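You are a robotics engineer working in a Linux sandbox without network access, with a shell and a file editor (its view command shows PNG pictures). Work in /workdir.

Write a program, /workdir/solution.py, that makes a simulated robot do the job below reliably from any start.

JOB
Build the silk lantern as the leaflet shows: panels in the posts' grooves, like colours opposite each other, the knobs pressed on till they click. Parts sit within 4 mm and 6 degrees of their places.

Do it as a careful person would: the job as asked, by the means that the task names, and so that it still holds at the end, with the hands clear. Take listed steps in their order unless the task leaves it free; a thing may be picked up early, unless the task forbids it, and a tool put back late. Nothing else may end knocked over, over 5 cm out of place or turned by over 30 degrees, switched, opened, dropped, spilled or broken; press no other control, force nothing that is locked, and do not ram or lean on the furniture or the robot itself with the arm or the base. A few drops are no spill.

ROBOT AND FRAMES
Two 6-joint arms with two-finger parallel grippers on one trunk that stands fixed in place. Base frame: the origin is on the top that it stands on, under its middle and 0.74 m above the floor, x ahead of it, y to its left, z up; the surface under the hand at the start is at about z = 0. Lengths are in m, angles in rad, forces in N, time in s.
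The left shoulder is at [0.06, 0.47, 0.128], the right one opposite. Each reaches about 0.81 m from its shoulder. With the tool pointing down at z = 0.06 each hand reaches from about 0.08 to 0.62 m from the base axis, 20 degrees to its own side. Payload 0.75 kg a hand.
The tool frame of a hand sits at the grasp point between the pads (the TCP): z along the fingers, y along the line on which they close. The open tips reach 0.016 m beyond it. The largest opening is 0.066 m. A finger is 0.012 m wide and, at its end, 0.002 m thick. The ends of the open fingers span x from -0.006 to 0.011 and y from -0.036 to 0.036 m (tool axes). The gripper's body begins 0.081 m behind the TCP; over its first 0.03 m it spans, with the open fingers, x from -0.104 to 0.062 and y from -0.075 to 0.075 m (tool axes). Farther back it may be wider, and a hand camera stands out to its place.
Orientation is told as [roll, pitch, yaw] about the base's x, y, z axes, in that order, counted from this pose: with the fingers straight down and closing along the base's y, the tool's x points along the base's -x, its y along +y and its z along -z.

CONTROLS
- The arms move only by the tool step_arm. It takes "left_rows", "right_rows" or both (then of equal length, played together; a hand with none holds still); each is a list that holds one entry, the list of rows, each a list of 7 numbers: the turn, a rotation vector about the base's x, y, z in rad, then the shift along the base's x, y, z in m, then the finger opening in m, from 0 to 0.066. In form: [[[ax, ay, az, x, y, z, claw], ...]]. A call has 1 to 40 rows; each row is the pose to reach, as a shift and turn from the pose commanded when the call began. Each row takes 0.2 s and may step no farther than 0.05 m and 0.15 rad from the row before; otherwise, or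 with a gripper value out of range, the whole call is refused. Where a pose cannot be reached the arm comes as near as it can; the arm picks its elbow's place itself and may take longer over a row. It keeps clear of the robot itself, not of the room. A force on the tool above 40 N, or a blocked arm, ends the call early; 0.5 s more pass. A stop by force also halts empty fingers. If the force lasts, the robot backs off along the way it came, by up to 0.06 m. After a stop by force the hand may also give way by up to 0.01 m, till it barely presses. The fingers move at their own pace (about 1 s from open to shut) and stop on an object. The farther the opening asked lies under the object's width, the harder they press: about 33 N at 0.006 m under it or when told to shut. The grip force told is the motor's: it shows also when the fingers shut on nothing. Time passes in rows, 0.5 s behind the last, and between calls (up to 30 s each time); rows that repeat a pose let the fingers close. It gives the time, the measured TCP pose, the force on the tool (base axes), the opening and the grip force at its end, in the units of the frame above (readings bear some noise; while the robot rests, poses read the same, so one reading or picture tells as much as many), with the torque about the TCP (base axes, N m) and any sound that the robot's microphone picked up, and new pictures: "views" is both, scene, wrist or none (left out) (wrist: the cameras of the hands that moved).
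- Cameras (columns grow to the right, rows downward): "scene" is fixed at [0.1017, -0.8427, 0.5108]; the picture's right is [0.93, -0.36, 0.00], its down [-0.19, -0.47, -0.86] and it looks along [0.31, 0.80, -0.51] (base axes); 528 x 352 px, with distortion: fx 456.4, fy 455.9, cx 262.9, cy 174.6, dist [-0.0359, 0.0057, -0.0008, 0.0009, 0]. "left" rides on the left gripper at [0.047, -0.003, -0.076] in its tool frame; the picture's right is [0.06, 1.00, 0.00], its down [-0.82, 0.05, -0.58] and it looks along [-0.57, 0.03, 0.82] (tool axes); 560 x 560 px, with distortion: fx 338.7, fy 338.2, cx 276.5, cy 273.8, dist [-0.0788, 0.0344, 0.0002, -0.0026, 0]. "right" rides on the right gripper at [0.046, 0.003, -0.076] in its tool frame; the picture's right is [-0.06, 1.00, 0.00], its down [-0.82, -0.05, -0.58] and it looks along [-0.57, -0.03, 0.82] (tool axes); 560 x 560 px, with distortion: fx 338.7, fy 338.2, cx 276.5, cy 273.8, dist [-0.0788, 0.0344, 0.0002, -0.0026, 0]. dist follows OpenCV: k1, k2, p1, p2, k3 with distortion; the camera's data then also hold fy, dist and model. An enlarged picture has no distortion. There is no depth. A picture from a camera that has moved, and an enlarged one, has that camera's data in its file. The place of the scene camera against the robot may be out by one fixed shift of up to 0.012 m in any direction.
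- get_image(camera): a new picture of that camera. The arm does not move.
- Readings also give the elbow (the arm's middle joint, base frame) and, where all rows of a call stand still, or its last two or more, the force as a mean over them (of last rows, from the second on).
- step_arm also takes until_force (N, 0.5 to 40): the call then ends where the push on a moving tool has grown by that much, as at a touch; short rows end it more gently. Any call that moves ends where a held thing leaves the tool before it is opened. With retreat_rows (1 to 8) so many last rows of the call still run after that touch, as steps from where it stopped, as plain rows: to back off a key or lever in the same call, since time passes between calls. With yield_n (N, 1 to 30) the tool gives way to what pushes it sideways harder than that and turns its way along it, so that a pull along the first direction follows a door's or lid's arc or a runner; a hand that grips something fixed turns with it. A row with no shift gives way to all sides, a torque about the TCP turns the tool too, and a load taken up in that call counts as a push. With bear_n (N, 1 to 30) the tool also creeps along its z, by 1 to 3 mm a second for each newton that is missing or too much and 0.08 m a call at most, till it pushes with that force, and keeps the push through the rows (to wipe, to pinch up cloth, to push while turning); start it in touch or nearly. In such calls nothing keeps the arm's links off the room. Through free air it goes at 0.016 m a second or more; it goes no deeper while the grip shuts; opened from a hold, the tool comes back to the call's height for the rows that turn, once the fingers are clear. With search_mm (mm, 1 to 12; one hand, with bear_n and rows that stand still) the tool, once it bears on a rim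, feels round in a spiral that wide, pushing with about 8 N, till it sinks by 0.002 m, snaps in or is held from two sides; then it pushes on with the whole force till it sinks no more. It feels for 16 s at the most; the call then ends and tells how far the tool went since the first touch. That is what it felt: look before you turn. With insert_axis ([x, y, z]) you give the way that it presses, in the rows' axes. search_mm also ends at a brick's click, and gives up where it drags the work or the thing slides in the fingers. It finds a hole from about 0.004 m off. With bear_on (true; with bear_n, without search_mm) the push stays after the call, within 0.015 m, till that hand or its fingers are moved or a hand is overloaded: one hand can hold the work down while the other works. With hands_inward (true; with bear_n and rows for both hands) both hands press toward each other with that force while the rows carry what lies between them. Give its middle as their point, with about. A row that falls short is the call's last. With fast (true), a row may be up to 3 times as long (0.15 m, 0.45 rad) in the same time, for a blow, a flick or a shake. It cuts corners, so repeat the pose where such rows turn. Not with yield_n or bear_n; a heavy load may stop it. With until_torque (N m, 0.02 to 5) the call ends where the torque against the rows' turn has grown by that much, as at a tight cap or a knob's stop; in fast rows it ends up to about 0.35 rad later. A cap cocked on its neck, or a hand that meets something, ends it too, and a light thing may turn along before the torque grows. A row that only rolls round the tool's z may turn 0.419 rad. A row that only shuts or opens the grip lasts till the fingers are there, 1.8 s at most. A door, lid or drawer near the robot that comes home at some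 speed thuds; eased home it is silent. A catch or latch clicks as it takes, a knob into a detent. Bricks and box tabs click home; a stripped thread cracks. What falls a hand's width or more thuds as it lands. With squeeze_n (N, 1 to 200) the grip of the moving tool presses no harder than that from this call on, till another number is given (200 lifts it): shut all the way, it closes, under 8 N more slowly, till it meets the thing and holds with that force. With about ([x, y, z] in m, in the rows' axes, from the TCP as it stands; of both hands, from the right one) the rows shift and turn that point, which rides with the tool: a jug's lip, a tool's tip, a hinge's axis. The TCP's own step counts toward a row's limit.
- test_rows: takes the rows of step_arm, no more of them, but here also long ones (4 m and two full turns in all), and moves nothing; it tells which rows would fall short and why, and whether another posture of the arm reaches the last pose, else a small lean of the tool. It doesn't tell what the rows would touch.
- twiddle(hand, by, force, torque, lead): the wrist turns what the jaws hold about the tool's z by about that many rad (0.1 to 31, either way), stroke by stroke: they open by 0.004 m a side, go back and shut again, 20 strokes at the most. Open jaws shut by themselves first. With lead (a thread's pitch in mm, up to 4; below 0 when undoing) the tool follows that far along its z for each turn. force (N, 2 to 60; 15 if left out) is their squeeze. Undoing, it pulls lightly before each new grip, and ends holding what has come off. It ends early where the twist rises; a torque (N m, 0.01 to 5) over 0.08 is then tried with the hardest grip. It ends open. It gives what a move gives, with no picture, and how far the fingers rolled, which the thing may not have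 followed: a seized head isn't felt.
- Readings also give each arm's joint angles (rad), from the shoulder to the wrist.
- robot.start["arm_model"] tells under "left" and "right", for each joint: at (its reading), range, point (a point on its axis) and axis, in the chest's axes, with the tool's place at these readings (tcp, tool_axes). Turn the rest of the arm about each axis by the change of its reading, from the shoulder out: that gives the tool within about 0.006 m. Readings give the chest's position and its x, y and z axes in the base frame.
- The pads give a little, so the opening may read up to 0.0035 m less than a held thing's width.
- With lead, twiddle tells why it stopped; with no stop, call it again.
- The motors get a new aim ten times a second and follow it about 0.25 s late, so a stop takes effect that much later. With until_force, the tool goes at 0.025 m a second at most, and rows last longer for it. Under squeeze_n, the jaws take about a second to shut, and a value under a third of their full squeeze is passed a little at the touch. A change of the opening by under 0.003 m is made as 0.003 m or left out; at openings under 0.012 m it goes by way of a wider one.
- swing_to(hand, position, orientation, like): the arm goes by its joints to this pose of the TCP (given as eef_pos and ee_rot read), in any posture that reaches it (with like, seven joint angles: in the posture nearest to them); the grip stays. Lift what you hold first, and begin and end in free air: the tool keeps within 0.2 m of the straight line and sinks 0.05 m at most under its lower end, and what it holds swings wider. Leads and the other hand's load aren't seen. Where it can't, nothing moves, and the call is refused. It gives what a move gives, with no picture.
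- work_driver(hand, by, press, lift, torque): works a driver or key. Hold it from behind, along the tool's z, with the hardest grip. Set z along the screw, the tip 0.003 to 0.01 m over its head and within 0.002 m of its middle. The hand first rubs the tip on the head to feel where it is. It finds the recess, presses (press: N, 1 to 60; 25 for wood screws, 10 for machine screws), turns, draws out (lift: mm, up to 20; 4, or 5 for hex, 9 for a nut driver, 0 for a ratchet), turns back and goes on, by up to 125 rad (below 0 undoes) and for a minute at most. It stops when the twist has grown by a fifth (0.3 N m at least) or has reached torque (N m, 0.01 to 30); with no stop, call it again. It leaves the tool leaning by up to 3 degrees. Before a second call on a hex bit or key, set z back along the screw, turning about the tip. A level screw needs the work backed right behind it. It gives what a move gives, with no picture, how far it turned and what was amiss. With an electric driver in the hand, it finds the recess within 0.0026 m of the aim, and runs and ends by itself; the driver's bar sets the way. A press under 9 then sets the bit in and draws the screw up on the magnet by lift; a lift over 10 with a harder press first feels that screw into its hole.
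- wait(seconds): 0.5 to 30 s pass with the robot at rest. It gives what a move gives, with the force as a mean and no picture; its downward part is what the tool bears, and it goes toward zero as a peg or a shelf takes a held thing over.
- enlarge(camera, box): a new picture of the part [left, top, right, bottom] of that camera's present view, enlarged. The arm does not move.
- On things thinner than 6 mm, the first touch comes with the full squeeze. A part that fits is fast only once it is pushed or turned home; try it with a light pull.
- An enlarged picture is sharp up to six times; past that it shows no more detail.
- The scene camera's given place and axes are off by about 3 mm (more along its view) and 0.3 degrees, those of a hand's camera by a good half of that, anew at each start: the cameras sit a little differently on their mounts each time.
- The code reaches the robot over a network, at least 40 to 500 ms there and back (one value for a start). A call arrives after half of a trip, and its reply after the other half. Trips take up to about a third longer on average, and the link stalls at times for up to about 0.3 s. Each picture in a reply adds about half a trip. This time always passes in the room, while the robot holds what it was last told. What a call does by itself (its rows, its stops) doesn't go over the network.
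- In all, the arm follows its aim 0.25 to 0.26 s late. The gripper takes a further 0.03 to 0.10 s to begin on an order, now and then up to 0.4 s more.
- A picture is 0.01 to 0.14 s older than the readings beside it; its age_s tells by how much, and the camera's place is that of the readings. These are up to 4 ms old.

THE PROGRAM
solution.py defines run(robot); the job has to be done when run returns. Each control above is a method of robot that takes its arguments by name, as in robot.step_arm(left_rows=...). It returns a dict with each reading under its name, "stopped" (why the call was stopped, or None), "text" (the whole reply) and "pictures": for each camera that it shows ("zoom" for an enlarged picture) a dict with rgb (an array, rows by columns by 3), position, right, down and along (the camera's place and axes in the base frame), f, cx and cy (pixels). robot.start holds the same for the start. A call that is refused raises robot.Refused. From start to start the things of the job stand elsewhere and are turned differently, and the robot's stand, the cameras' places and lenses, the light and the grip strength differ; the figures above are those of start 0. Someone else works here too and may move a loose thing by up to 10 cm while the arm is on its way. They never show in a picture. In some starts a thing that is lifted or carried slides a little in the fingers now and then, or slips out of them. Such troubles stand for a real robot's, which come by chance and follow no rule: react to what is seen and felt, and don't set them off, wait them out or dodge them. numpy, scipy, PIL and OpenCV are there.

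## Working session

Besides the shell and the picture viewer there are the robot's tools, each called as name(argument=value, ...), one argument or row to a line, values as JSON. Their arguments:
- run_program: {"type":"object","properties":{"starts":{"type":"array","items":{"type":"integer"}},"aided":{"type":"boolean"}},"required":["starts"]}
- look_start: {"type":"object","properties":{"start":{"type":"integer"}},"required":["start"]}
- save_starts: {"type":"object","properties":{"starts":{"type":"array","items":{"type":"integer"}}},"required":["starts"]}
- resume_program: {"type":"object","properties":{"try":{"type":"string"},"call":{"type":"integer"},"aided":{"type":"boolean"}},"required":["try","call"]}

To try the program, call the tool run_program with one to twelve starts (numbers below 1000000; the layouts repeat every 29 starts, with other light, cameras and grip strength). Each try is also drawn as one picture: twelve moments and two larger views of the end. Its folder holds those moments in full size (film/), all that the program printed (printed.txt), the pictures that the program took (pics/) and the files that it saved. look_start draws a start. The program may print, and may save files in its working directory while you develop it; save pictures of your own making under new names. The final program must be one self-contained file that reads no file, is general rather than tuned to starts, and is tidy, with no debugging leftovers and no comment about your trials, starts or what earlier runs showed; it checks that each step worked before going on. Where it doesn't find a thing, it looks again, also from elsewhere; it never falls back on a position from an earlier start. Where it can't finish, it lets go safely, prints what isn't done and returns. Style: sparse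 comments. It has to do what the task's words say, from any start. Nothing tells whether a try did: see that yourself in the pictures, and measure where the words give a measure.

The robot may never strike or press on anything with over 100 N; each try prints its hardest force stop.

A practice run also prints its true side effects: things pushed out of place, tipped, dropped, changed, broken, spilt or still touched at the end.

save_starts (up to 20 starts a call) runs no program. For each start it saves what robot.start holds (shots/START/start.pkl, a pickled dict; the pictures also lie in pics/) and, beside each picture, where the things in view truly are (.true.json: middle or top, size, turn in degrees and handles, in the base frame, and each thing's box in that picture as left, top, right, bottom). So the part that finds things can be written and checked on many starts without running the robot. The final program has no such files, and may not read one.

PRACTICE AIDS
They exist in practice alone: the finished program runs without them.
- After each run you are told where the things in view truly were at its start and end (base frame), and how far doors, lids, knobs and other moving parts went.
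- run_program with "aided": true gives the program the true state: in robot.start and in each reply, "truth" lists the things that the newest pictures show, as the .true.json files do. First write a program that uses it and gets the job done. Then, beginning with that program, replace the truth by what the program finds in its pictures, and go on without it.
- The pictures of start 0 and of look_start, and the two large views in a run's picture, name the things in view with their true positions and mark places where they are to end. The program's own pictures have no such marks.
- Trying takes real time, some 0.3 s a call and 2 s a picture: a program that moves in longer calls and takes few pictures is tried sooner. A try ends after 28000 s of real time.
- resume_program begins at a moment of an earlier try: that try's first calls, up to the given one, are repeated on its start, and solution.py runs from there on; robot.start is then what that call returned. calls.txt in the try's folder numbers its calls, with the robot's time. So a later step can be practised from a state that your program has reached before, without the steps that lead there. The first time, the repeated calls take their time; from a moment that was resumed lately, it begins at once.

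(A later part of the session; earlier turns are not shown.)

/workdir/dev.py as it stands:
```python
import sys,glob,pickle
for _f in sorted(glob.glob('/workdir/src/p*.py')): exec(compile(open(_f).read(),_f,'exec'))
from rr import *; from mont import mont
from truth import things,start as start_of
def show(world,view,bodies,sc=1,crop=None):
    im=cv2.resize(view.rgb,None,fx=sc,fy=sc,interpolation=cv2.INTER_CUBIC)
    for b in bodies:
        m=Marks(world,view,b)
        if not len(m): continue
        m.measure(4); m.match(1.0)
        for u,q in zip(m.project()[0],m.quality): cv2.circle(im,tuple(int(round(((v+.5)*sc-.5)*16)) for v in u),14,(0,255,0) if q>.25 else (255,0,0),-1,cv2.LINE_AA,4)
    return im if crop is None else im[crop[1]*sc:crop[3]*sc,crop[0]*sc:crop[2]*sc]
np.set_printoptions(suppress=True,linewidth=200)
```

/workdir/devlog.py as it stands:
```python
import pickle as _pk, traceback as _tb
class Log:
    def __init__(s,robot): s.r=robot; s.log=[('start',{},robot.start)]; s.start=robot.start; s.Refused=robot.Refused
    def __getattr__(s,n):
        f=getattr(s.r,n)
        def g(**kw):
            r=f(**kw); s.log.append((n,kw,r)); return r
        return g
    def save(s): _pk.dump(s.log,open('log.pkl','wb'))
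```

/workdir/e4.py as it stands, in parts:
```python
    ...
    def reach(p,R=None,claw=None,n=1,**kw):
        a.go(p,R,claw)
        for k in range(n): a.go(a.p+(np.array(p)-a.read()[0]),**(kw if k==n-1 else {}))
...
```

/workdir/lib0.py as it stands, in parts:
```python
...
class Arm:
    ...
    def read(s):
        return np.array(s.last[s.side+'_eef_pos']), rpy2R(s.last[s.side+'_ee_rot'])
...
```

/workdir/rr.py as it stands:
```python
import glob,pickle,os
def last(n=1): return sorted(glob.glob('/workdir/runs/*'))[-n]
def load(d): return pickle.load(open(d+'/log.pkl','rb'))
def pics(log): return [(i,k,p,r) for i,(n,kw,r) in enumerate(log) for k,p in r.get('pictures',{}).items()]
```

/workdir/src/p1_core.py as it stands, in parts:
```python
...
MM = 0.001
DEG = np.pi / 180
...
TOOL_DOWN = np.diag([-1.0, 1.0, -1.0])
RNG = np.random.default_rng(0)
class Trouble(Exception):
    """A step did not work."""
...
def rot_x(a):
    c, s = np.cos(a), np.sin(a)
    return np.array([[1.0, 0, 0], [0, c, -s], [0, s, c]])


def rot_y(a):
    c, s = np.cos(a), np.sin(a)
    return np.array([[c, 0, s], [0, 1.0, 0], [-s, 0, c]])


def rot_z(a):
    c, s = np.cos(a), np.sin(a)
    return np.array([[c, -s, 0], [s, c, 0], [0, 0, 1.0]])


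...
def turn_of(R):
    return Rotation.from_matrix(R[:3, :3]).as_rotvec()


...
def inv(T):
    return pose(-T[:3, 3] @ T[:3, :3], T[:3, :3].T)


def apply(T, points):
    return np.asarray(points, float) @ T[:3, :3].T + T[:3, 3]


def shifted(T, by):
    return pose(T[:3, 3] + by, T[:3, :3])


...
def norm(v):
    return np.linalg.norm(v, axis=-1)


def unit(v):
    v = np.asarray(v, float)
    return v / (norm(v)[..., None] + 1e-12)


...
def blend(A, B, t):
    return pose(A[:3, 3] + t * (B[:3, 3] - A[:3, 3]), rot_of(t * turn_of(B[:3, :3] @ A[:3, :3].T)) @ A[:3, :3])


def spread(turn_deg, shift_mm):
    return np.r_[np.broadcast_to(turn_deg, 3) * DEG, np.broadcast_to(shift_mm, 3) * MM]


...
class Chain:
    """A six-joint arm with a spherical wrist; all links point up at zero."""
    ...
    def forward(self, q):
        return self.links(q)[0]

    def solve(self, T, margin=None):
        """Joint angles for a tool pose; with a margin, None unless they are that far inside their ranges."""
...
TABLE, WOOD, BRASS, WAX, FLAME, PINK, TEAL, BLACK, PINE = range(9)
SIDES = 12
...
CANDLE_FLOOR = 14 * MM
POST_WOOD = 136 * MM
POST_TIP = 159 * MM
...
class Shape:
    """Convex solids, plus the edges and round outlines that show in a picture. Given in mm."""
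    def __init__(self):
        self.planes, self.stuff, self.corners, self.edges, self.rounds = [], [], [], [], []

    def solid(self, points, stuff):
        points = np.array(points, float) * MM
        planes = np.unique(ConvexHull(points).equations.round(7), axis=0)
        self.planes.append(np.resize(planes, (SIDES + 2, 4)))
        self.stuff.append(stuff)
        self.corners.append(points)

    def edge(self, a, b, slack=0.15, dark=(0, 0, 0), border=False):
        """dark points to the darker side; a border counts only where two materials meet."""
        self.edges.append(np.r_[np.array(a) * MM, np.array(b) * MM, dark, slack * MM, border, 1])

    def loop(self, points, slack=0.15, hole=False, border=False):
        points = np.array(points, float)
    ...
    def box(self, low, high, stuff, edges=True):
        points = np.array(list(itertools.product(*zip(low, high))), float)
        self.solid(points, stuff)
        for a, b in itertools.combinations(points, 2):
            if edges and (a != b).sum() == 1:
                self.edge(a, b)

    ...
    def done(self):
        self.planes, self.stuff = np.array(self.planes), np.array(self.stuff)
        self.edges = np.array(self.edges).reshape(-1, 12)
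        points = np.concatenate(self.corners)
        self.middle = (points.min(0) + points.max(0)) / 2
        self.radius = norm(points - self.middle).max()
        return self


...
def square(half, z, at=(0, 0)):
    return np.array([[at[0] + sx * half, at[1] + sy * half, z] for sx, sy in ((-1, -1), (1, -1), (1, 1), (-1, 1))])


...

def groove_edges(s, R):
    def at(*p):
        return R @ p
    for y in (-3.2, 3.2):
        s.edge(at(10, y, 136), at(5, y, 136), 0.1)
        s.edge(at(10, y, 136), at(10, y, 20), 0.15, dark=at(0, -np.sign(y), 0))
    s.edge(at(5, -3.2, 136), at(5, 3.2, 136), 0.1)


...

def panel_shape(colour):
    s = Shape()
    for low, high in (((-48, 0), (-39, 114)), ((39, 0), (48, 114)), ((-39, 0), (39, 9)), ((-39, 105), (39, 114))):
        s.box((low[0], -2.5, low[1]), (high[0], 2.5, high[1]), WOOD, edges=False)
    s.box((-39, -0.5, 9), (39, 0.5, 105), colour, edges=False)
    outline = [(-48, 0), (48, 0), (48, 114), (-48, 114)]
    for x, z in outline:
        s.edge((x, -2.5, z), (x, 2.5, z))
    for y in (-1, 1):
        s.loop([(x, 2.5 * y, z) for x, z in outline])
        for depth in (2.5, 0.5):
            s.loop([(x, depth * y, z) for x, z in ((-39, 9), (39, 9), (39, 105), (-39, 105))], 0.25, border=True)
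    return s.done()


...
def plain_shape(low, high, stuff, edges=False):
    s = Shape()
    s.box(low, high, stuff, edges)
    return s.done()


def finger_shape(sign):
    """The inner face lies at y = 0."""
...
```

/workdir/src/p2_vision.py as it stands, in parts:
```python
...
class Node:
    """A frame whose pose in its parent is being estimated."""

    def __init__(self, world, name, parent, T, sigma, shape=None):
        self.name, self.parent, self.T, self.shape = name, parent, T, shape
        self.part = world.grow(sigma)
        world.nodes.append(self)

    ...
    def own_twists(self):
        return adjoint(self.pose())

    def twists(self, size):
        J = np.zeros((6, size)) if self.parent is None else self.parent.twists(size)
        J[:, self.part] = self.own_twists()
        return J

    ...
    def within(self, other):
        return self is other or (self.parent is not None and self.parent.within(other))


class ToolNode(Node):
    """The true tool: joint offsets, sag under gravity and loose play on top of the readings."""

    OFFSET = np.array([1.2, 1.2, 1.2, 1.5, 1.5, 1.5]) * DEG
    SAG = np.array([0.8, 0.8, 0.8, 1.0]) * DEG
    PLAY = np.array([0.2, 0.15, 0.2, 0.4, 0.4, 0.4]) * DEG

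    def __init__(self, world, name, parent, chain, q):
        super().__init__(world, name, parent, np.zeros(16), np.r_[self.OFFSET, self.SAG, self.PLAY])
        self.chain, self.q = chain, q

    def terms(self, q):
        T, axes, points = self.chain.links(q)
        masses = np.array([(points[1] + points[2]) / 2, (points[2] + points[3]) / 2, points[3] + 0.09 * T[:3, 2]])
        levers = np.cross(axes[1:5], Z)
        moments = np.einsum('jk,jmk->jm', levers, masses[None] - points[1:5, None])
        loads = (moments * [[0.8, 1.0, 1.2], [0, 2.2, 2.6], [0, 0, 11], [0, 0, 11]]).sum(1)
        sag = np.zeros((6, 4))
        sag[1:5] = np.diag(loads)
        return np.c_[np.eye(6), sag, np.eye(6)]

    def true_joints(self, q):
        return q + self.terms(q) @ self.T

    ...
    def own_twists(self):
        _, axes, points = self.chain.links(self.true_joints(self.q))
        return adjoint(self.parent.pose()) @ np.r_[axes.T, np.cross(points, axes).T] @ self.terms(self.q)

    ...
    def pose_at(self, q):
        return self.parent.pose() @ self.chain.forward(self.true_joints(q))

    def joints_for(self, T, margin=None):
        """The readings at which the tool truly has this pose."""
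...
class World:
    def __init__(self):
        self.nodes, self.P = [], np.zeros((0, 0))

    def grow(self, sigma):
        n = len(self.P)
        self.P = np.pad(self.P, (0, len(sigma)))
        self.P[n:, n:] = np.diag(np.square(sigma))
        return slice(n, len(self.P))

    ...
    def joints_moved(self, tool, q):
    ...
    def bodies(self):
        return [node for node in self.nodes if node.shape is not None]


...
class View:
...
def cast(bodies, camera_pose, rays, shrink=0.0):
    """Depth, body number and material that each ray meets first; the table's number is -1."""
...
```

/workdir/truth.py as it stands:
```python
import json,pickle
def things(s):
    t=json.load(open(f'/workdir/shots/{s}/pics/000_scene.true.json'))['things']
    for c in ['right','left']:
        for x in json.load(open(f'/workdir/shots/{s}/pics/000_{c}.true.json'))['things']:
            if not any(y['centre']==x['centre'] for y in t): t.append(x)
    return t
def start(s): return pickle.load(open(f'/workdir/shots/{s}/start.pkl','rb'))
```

View /workdir/v/a.png

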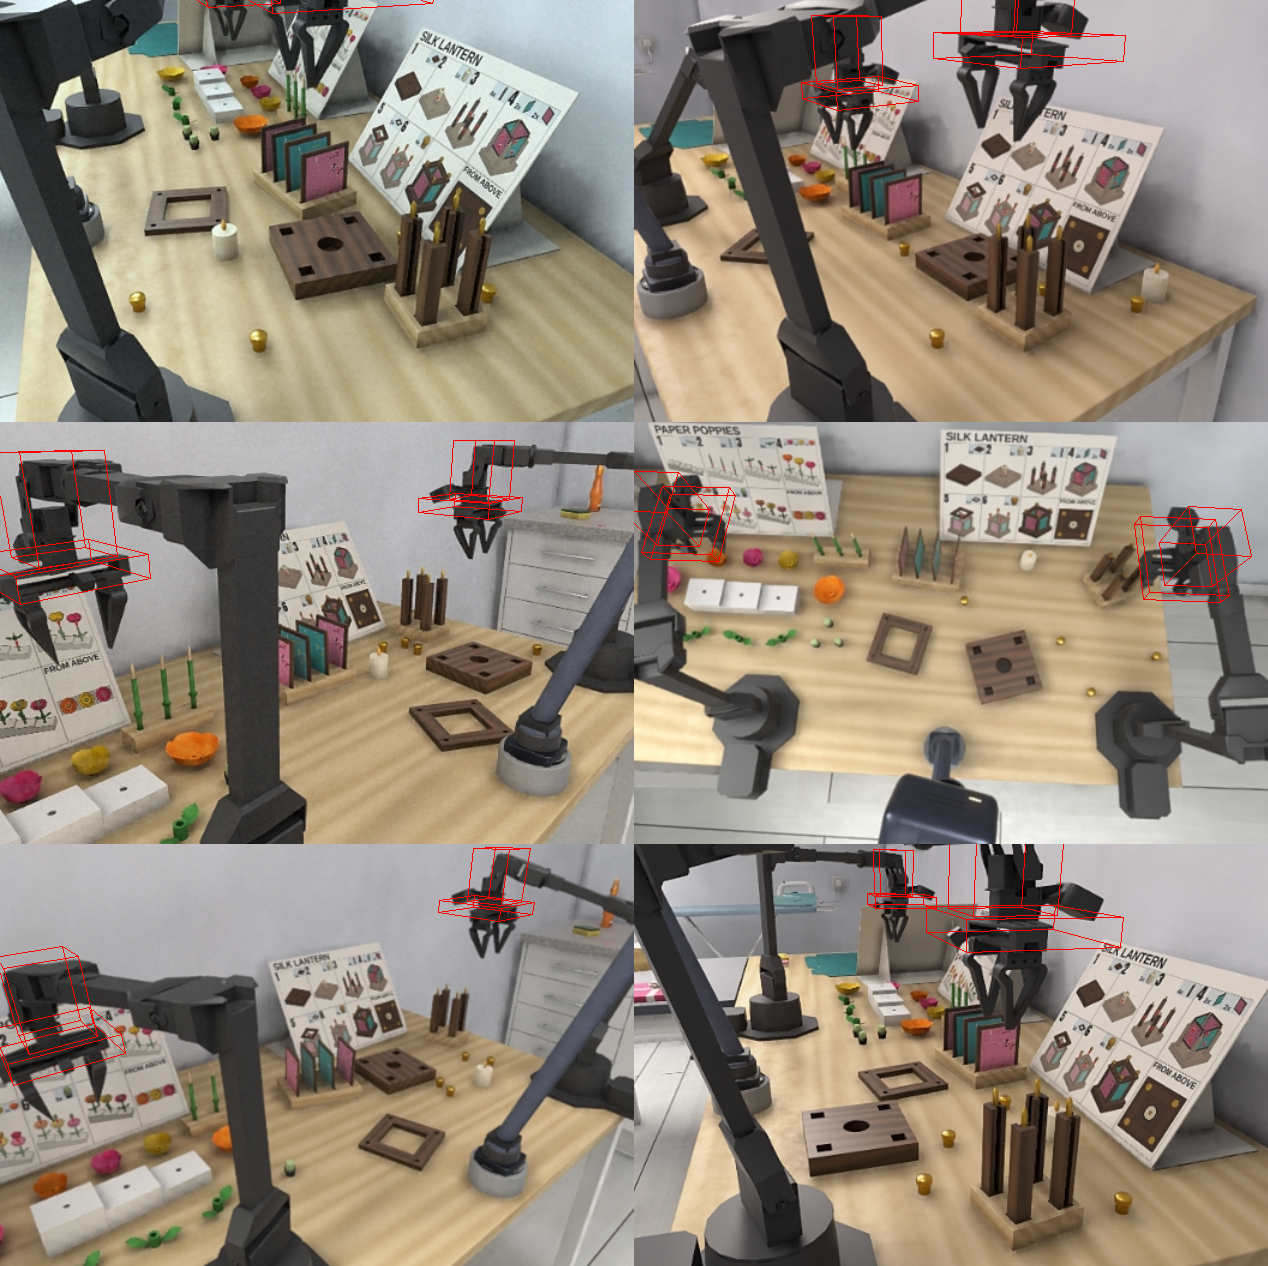

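```bash
cd /workdir && python - <<'E'
import re
s=open('src/p1_core.py').read()
s=s.replace("POST_WOOD = 136 * MM","POST_WOOD = 137 * MM")
a=s.index("def groove_edges"); b=s.index("def panel_shape")
s=s[:a]+s[a:b].replace("136","137")+s[b:]
s=s.replace("""        self.planes, self.stuff, self.corners, self.edges, self.rounds = [], [], [], [], []
""","""        self.planes, self.stuff, self.cloud, self.edges, self.rounds = [], [], [], [], []
""")
s=s.replace("""        planes = np.unique(ConvexHull(points).equations.round(7), axis=0)
        self.planes.append(np.resize(planes, (SIDES + 2, 4)))
        self.stuff.append(stuff)
        self.corners.append(points)
""","""        planes = np.unique(ConvexHull(points).equations.round(7), axis=0)
        self.planes.append(np.resize(planes, (SIDES + 2, 4)))
        self.stuff.append(stuff)
        self.cloud.append(points)
        on = np.abs(points @ planes[:, :3].T + planes[:, 3]) < 1e-5
        for i, j in itertools.combinations(range(len(points)), 2):
            if (on[i] & on[j]).sum() >= 2:
                count = min(12, int(norm(points[i] - points[j]) / 0.012))
                self.cloud.append(np.linspace(points[i], points[j], count + 2)[1:-1])
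""")
s=s.replace("""        points = np.concatenate(self.corners)
        self.middle = (points.min(0) + points.max(0)) / 2
        self.radius = norm(points - self.middle).max()
        return self
""","""        self.cloud = np.concatenate(self.cloud)
        self.middle = (self.cloud.min(0) + self.cloud.max(0)) / 2
        self.radius = norm(self.cloud - self.middle).max()
        return self

    def distance(self, points):
        out = points @ self.planes[..., :3].reshape(-1, 3).T + self.planes[..., 3].ravel()
        return out.reshape(*points.shape[:-1], len(self.planes), -1).max(-1).min(-1)
""")
s+='''

def palm_shape():
    s = Shape()
    for low, high in (((-45, -75, -125), (62, 75, -81)), ((-112, -30, -160), (-45, 30, -85)),
                      ((28, -22, -81), (64, 22, -66)), ((-42, -45, -235), (42, 45, -125))):
        s.box(low, high, BLACK, edges=False)
    return s.done()
'''
open('src/p1_core.py','w').write(s)
s=open('src/p2_vision.py').read()
s=s.replace("def __init__(self, world, name, parent, T, sigma, shape=None):","def __init__(self, world, name, parent, T, sigma=(), shape=None):")
s=s.replace("""        J[:, self.part] = self.own_twists()
        return J""","""        if self.part.stop > self.part.start:
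            J[:, self.part] = self.own_twists()
        return J""")
s=s.replace("PLAY = np.array([0.2, 0.15, 0.2, 0.4, 0.4, 0.4]) * DEG","PLAY = np.array([0.06, 0.05, 0.06, 0.12, 0.12, 0.12]) * DEG")
s=s.replace("OFFSET = np.array([1.2, 1.2, 1.2, 1.5, 1.5, 1.5]) * DEG","OFFSET = np.array([1.0, 1.0, 1.0, 2.0, 1.6, 1.8]) * DEG")
s=s.replace("        self.P = np.pad(self.P, (0, len(sigma)))\n        self.P[n:, n:] = np.diag(np.square(sigma))","        self.P = np.pad(self.P, (0, len(sigma)))\n        self.P[n:, n:] = np.diag(np.square(sigma))")
open('src/p2_vision.py','w').write(s)
E
cat > src/p3_arm.py <<'E'


# ---------------------------------------------------------------- the arms

WIDE = 0.066
FAR = 0.05


def read_pose(reply, side):
    return pose(reply[side + '_eef_pos'], Rotation.from_euler('xyz', reply[side + '_ee_rot']).as_matrix() @ TOOL_DOWN)


def picture_pose(picture):
    U, _, V = np.linalg.svd(np.array([picture['right'], picture['down'], picture['along']], float).T)
    return pose(picture['position'], U @ V)


def gaps(shape, poses, others):
    """The distance, up to FAR, from a shape at each of these poses to the other (shape, pose) pairs."""
    gap = np.full(len(poses), FAR)
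    for other, T in others:
        rel = inv(T) @ poses
        R, p = rel[:, :3, :3], rel[:, :3, 3]
        near = other.distance(R @ shape.middle + p) < shape.radius + FAR
        near[near] = shape.distance(((other.middle - p[near])[:, None] @ R[near])[:, 0]) < other.radius + FAR if near.any() else []
        if near.any():
            R, p = R[near], p[near, None]
            both = np.minimum(other.distance(shape.cloud @ R.transpose(0, 2, 1) + p).min(1),
                              shape.distance((other.cloud - p) @ R).min(1))
            gap[near] = np.minimum(gap[near], both)
    return gap


class Arm:
    """Moves one arm by joint angles, leading each joint by as much as weight and friction hold it back."""

    STICK = np.array([3.0, 1.0, 2.0, 4.0, 4.5, 2.5]) * 1e-3
    DROOP = np.array([0, 17.0, 7.5, 5.0, 5.0, 0]) * 1e-3

    def __init__(self, robot, world, side):
        self.robot, self.world, self.side = robot, world, side
        self.chain = Chain(robot.start, side)
        self.command, self.in_step = read_pose(robot.start, side), False
        self.q = self.chain.solve(self.command)
        stand = Node(world, 'stand', None, pose(), spread(0.3, 2.5))
        self.tool = ToolNode(world, side, stand, self.chain, self.q)
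        mount = inv(self.command) @ picture_pose(robot.start['pictures'][side])
        self.camera = Node(world, 'camera', self.tool, mount, spread(0.2, (1.8, 1.8, 3)))
        self.fingers = [Node(world, 'finger', self.tool, pose(), shape=finger_shape(s)) for s in (-1, 1)]
        self.palm = Node(world, 'palm', self.tool, pose(), shape=palm_shape())
        self.links = [Node(world, 'link', None, pose(), shape=plain_shape((-42, -45, -45), (42, 45, 300), BLACK)) for _ in 'ab']
        self.learned = np.zeros((2, 6))
        self.claw, self.held = WIDE, None
        self.note(robot.start)

    def note(self, reply):
        self.reply = reply
        self.q = self.chain.solve(read_pose(reply, self.side))
        self.world.joints_moved(self.tool, self.q)
        self.opening = reply[self.side + '_opening']
        for sign, finger in zip((-1, 1), self.fingers):
            finger.T = pose(Y * sign * self.opening / 2)
        for link, T in zip(self.links, self.link_poses(self.q)):
            link.T = T

    def link_poses(self, q):
        _, axes, points = self.chain.links(q)
        along = unit(points[2:4] - points[1:3])
        return [pose(p, np.c_[np.cross(axes[1], z), axes[1], z]) for p, z in zip(points[1:3], along)]

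    def pose(self):
        return self.tool.pose()

    def lead(self, q, way):
        droop = np.r_[0, self.tool.loads(q), 0] * self.DROOP
        learned = self.learned.mean(0) + way * (self.learned[1] - self.learned[0]) / 2
        return way * (self.STICK + 0.75 * np.abs(droop)) - droop + learned

    def resume(self):
        """Sets the commanded pose anew, since it is unknown at the start and after a stop."""
        T = self.chain.forward(self.q + self.lead(self.q, 0))
        angles = Rotation.from_matrix(T[:3, :3] @ TOOL_DOWN.T).as_euler('xyz')
        try:
            self.note(self.robot.swing_to(hand=self.side, position=T[:3, 3].tolist(), orientation=angles.tolist(),
                                          like=list(self.reply[self.side + '_joint angles'])))
        except self.robot.Refused:
            return
        self.command, self.in_step = T, not self.reply['stopped']

    def send(self, commands, **options):
        """Plays commanded joint angles, a row each. False if the call was stopped."""
        commands = self.spaced(commands)
        for first in range(0, len(commands), 40):
            poses = [self.chain.forward(q) for q in commands[first:first + 40]]
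            back = self.command[:3, :3].T
            rows = [np.r_[turn_of(T[:3, :3] @ back), T[:3, 3] - self.command[:3, 3], self.claw].tolist() for T in poses]
            self.note(self.robot.step_arm(**{self.side + '_rows': [rows]}, **options))
            self.command = poses[-1]
            if self.reply['stopped'] or 'out of reach' in self.reply['text']:
                self.command, self.in_step = read_pose(self.reply, self.side), False
                return False
        return True

    def spaced(self, commands):
        """Adds rows wherever one would step too far."""
        out, last = [], self.chain.solve(self.command)
        for q in commands:
            A, B = self.chain.forward(last), self.chain.forward(q)
            count = max(norm(B[:3, 3] - A[:3, 3]) / 0.042, norm(turn_of(inv(A) @ B)) / 0.13, np.abs(q - last).max() / 0.13, 1)
            out += list(np.linspace(last, q, int(np.ceil(count)) + 1)[1:])
            last = q
        return out

    def follow(self, path, step=0.03, learn=0.5, rest=0, **options):
        """Goes through the joint angles of path in rows of at most step (m), easing in and out."""
        points = [self.q]
        for q in path:
            A, B = self.chain.forward(points[-1]), self.chain.forward(q)
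            count = max(norm(B[:3, 3] - A[:3, 3]) / step, norm(q - points[-1]) / min(0.11, 8 * step), 1)
            leg = np.linspace(points[-1], q, int(np.ceil(count)) + 1)
            if step > 0.012 and np.abs(leg[1] - leg[0]).max() > 0.02 and len(path) < 8:
                leg = np.r_[leg[:1], [0.6 * leg[0] + 0.4 * leg[1]], leg[1:-1], q + np.outer((0.45, 0.15, 0), leg[-2] - q)]
            points += list(leg[1:])
        way, commands = np.zeros(6), []
        for before, q in zip(points, points[1:]):
            way = np.clip(way + (q - before) / 0.8e-3, -1, 1)
            commands.append(q + self.lead(q, way))
        arrived = self.send(commands + commands[-1:] * rest, **options)
        if arrived and self.in_step:
            miss = learn * np.clip(points[-1] - self.q, -0.012, 0.012) * np.abs(way)
            self.learned = np.clip(self.learned + miss * np.where(np.array([way < 0, way > 0]), 1, 0.3), -0.02, 0.02)
        return arrived

    def look(self):
        return View(self.robot.get_image(camera=self.side)['pictures'][self.side], self.camera)

    # ------------------------------------------------------------ free paths

    def clearance(self, qs, ignore=(), opening=None, load=None, floor=0.0):
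        """How far the arm is from everything at each of these joint angles. load is (body, its pose in the tool)."""
        if load is None and self.held:
            load = self.held, self.held.T
        tools = np.array([self.tool.pose_at(q) for q in qs])
        links = np.array([self.link_poses(q) for q in qs])
        half = (self.opening if opening is None else opening) / 2
        parts = [(f.shape, tools @ pose(Y * sign * half)) for f, sign in zip(self.fingers, (-1, 1))]
        parts += [(self.palm.shape, tools), (self.links[1].shape, links[:, 1])]
        if load:
            parts.append((load[0].shape, tools @ load[1]))
        others = [(b.shape, b.pose()) for b in self.world.bodies()
                  if not (b.within(self.tool) or b in self.links or b in ignore or (load and b is load[0]))]
        gap = np.full(len(qs), FAR)
        for shape, poses in parts:
            lowest = (poses[:, 2, :3] @ shape.cloud.T).min(1) + poses[:, 2, 3]
            gap = np.minimum(gap, np.minimum(gaps(shape, poses, others), lowest - floor))
        return gap

    def route(self, goal, margin=0.022):
        """A joint path to the goal that keeps clear of things, and high where it can."""
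        ends = np.array([self.q, goal])
        for floor in (0.07, 0.03, 0.0):
            if (self.clearance(ends, floor=floor) >= np.minimum(self.clearance(ends), margin)).all():
                break
        start_gap, goal_gap = self.clearance(ends, floor=floor)

        def free(a, b):
            qs = np.linspace(a, b, int(norm(a - b) / 0.035) + 2)
            need = np.minimum(start_gap - MM + 0.04 * norm(qs - ends[0]), goal_gap - MM + 0.04 * norm(qs - ends[1]))
            need = np.minimum(need, margin)
            return all((self.clearance(qs[k::4], floor=floor) >= need[k::4]).all() for k in (2, 0, 1, 3) if k < len(qs))

        if free(*ends):
            return [goal]
        trees = [[[self.q]], [[goal]]]
        for count in range(600):
            mine, other = trees[count % 2], trees[1 - count % 2]
            if count < 40 or RNG.random() < 0.3:
                T = self.chain.forward(mine[RNG.integers(len(mine))][-1])
                q = self.chain.solve(shifted(T, RNG.normal(size=3) * 0.03 + Z * RNG.uniform(0, 0.15)))
            else:
                q = ends[0] + RNG.random() * (ends[1] - ends[0]) + RNG.normal(size=6) * 0.4
            q = np.clip(q, self.chain.low + 0.06, self.chain.high - 0.06)
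            branch = min(mine, key=lambda path: norm(path[-1] - q))
            q = branch[-1] + (q - branch[-1]) * min(1, 0.6 / (norm(q - branch[-1]) + 1e-9))
            if not free(branch[-1], q):
                continue
            mine.append(branch + [q])
            rest = min(other, key=lambda path: norm(path[-1] - q))
            if free(q, rest[-1]):
                path = (mine[-1] + rest[::-1])[::1 if count % 2 == 0 else -1]
                short = path[:1]
                while len(path) > 1:
                    k = next(k for k in range(len(path) - 1, 0, -1) if k == 1 or free(path[0], path[k]))
                    path = path[k:]
                    short.append(path[0])
                return short[1:]
        raise Trouble('no free way for the %s arm' % self.side)

    def travel(self, goal):
        if not self.in_step:
            self.resume()
        return self.follow(self.route(goal), learn=0.25)

    def line(self, A, B, margin=0.0):
        """Joint angles along a straight line of the tool, or None where it is out of reach."""
        count = int(max(norm(B[:3, 3] - A[:3, 3]) / 0.015, norm(turn_of(inv(A) @ B)) / 0.1)) + 1
        qs = [self.tool.joints_for(blend(A, B, t), margin) for t in np.linspace(0, 1, count + 1)]
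        if any(q is None for q in qs) or np.abs(np.diff(qs, axis=0)).max() > 0.5:
            return None
        return qs

    def viewpoint(self, target, distance, way=-Z, within=30 * DEG, floor=0.07, ignore=()):
        """Joint angles from which the camera sees the target along about this way."""
        aim = self.camera.T[:3, :3] @ unit([0, -0.2, 1])
        out = target - self.chain.shoulder
        found = []
        for lean, side, roll, scale in RNG.uniform((-1.4, -0.5, -2.9, 0.88), (0.3, 0.5, 2.9, 1.12), (900, 4)):
            R = rot_z(np.arctan2(out[1], out[0])) @ rot_y(lean) @ rot_x(side) @ rot_z(roll) @ TOOL_DOWN
            off = np.arccos(np.clip(R @ aim @ unit(way), -1, 1))
            if off < within:
                q = self.tool.joints_for(pose(target - R @ (aim * distance * scale + self.camera.T[:3, 3]), R), 0.1)
                if q is not None:
                    found.append((2 * off + 0.35 * norm(q - self.q) + 2 * abs(scale - 1), q))
        for _, q in sorted(found, key=lambda pair: pair[0])[:60]:
            if self.clearance([q], floor=floor)[0] > 0.03 and self.sees(q, target, ignore):
                return q
        return None

    def sees(self, q, target, ignore):
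        camera = self.tool.pose_at(q) @ self.camera.T
        others = [b for b in self.world.bodies() if not (b.within(self.tool) or b in self.links or b in ignore)]
        ray = apply(inv(camera), target)
        return cast(others, camera, ray[None] / ray[2])[0][0] > ray[2] - 0.015
E
python - <<'E'
s=open('/workdir/src/p2_vision.py').read()
a=s.index("    def terms(self, q):"); b=s.index("    def true_joints")
s=s[:a]+'''    def loads(self, q):
        """The weight that joints 1 to 4 bear, about 1 at most."""
        T, axes, points = self.chain.links(q)
        masses = np.array([(points[1] + points[2]) / 2, (points[2] + points[3]) / 2, points[3] + 0.09 * T[:3, 2]])
        arms = masses[None] - points[1:5, None]
        moments = axes[1:5, None, 1] * arms[..., 0] - axes[1:5, None, 0] * arms[..., 1]
        return (moments * [[0.8, 1.0, 1.2], [0, 2.2, 2.6], [0, 0, 11], [0, 0, 11]]).sum(1)

    def terms(self, q):
        return np.c_[np.eye(6), np.eye(6)[:, 1:5] * self.loads(q), np.eye(6)]

'''+s[b:]
open('/workdir/src/p2_vision.py','w').write(s)
E
cat > a1.py <<'E'
exec(open('dev.py').read())
import time
class R: start=start_of(3)
w=World(); a=Arm(R,w,'right'); l=Arm(R,w,'left')
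print(a.tool.loads(np.array([0.68,-0.04,1.57,0,1.6,0.18])),a.tool.loads(np.array([0.68,0.37,1.13,0,1.65,-1.22])))
for arm,ts in((a,[(0.22,-0.42),(0.5,-0.44),(0.46,-0.22),(0.22,-0.2),(0.42,0.0),(0.22,0.03)]),(l,[(0.44,0.12),(0.22,0.08),(0.35,-0.1)])):
  for t in ts:
    t0=time.time(); q=arm.viewpoint(np.r_[t,0.03],0.40,within=45*DEG,floor=0.2)
    if q is None: print(t,None); continue
    C=arm.tool.pose_at(q)@arm.camera.T; t1=time.time(); r=arm.route(q); print(t,q.round(2),C[:3,3].round(2),C[:3,2].round(2),len(r),'%.2f %.2f'%(t1-t0,time.time()-t1))
E
python a1.py
```

```text
[ 0.6343677   1.11194929 -0.          0.01147647] [ 0.93431658  1.10541212  0.         -0.00832317]
(0.22, -0.42) [-0.28 -0.71  1.89  0.43  1.87  1.83] [ 0.22 -0.42  0.41] [-0.09 -0.17 -0.98] 1 0.11 0.02
(0.5, -0.44) [-0.18  0.12  1.13  0.41  1.93  0.83] [ 0.41 -0.46  0.41] [ 0.34 -0.12 -0.93] 1 0.10 0.01
(0.46, -0.22) [0.35 0.22 1.01 0.43 1.84 1.31] [ 0.4  -0.25  0.41] [ 0.27 -0.08 -0.96] 1 0.10 0.01
(0.22, -0.2) [ 0.82 -0.13  1.43  0.26  2.04  0.44] [ 0.19 -0.26  0.41] [ 0.25  0.23 -0.94] 1 0.10 0.01
(0.42, 0.0) [0.74 0.41 0.74 0.24 1.93 0.09] [ 0.34 -0.17  0.38] [ 0.35  0.52 -0.78] 1 0.11 0.02
(0.22, 0.03) [ 1.53  0.27  0.95 -0.5   1.63 -2.12] [ 0.17 -0.01  0.43] [-0.06  0.03 -1.  ] 2 0.12 0.50
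(0.44, 0.12) [-0.63  0.29  0.93 -0.35  1.77 -1.34] [0.36 0.15 0.4 ] [ 0.36  0.05 -0.93] 1 0.10 0.01
(0.22, 0.08) [-1.03  0.39  0.81 -0.39  2.01 -1.53] [0.21 0.06 0.39] [ 0.21  0.14 -0.97] 1 0.10 0.01
(0.35, -0.1) [-0.86  0.48  0.61 -0.54  1.73 -1.44] [0.29 0.05 0.42] [ 0.3  -0.24 -0.92] 1 0.10 0.01
```

```bash
cd /workdir && python - <<'E'
s=open('src/p2_vision.py').read()
s=s.replace("self.nodes, self.P = [], np.zeros((0, 0))","self.nodes, self.P, self.keep_out = [], np.zeros((0, 0)), {}")
open('src/p2_vision.py','w').write(s)
s=open('src/p3_arm.py').read()
s=s.replace("""        gap = np.full(len(qs), FAR)
        for shape, poses in parts:""","""        others += self.world.keep_out.values()
        gap = np.full(len(qs), FAR)
        for shape, poses in parts:""")
open('src/p3_arm.py','w').write(s)
E
cat > e7.py <<'E'
def run(robot):
    robot=Log(robot); w=World(); a=Arm(robot,w,'right'); l=Arm(robot,w,'left'); rec=[]
    w.keep_out['unseen']=(plain_shape((100,-650,0),(800,800,172),BLACK),pose())
    w.keep_out['back']=(plain_shape((560,-650,0),(900,800,260),BLACK),pose())
    w.keep_out['pole']=(plain_shape((-150,-50,0),(45,50,600),BLACK),pose())
    def go(arm,q):
        q0=arm.q.copy(); ok=arm.travel(q); rec.append((arm.side,q0,q,arm.q.copy(),arm.chain.solve(arm.command),ok))
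    def park(arm):
        sy=np.sign(arm.chain.shoulder[1]); go(arm,arm.chain.solve(pose((0.3,0.47*sy,0.3),TOOL_DOWN)))
    try:
        for arm in (l,a):
            arm.resume(); arm.follow([arm.chain.solve(shifted(arm.chain.forward(arm.q),Z*max(0.005,0.26-arm.pose()[2,3])))])
        park(l)
        for arm,ts in((a,[(0.35,-0.25),(0.2,-0.2),(0.24,-0.45),(0.42,-0.48),(0.58,-0.44),(0.5,-0.22),(0.42,-0.02),(0.22,0.0)]),(l,[(0.25,0.08),(0.33,-0.12),(0.45,0.1)])):
            for t in ts:
                q=arm.viewpoint(np.r_[t,0.03],0.40,within=45*DEG)
                if q is None: print('none',t); continue
                go(arm,q); arm.look()
            park(arm)
    except Exception: _tb.print_exc()
    robot.save(); _pk.dump(rec,open('rec.pkl','wb'))
E
cat src/p*.py devlog.py e7.py > solution.py
```

```text
(no output)
```

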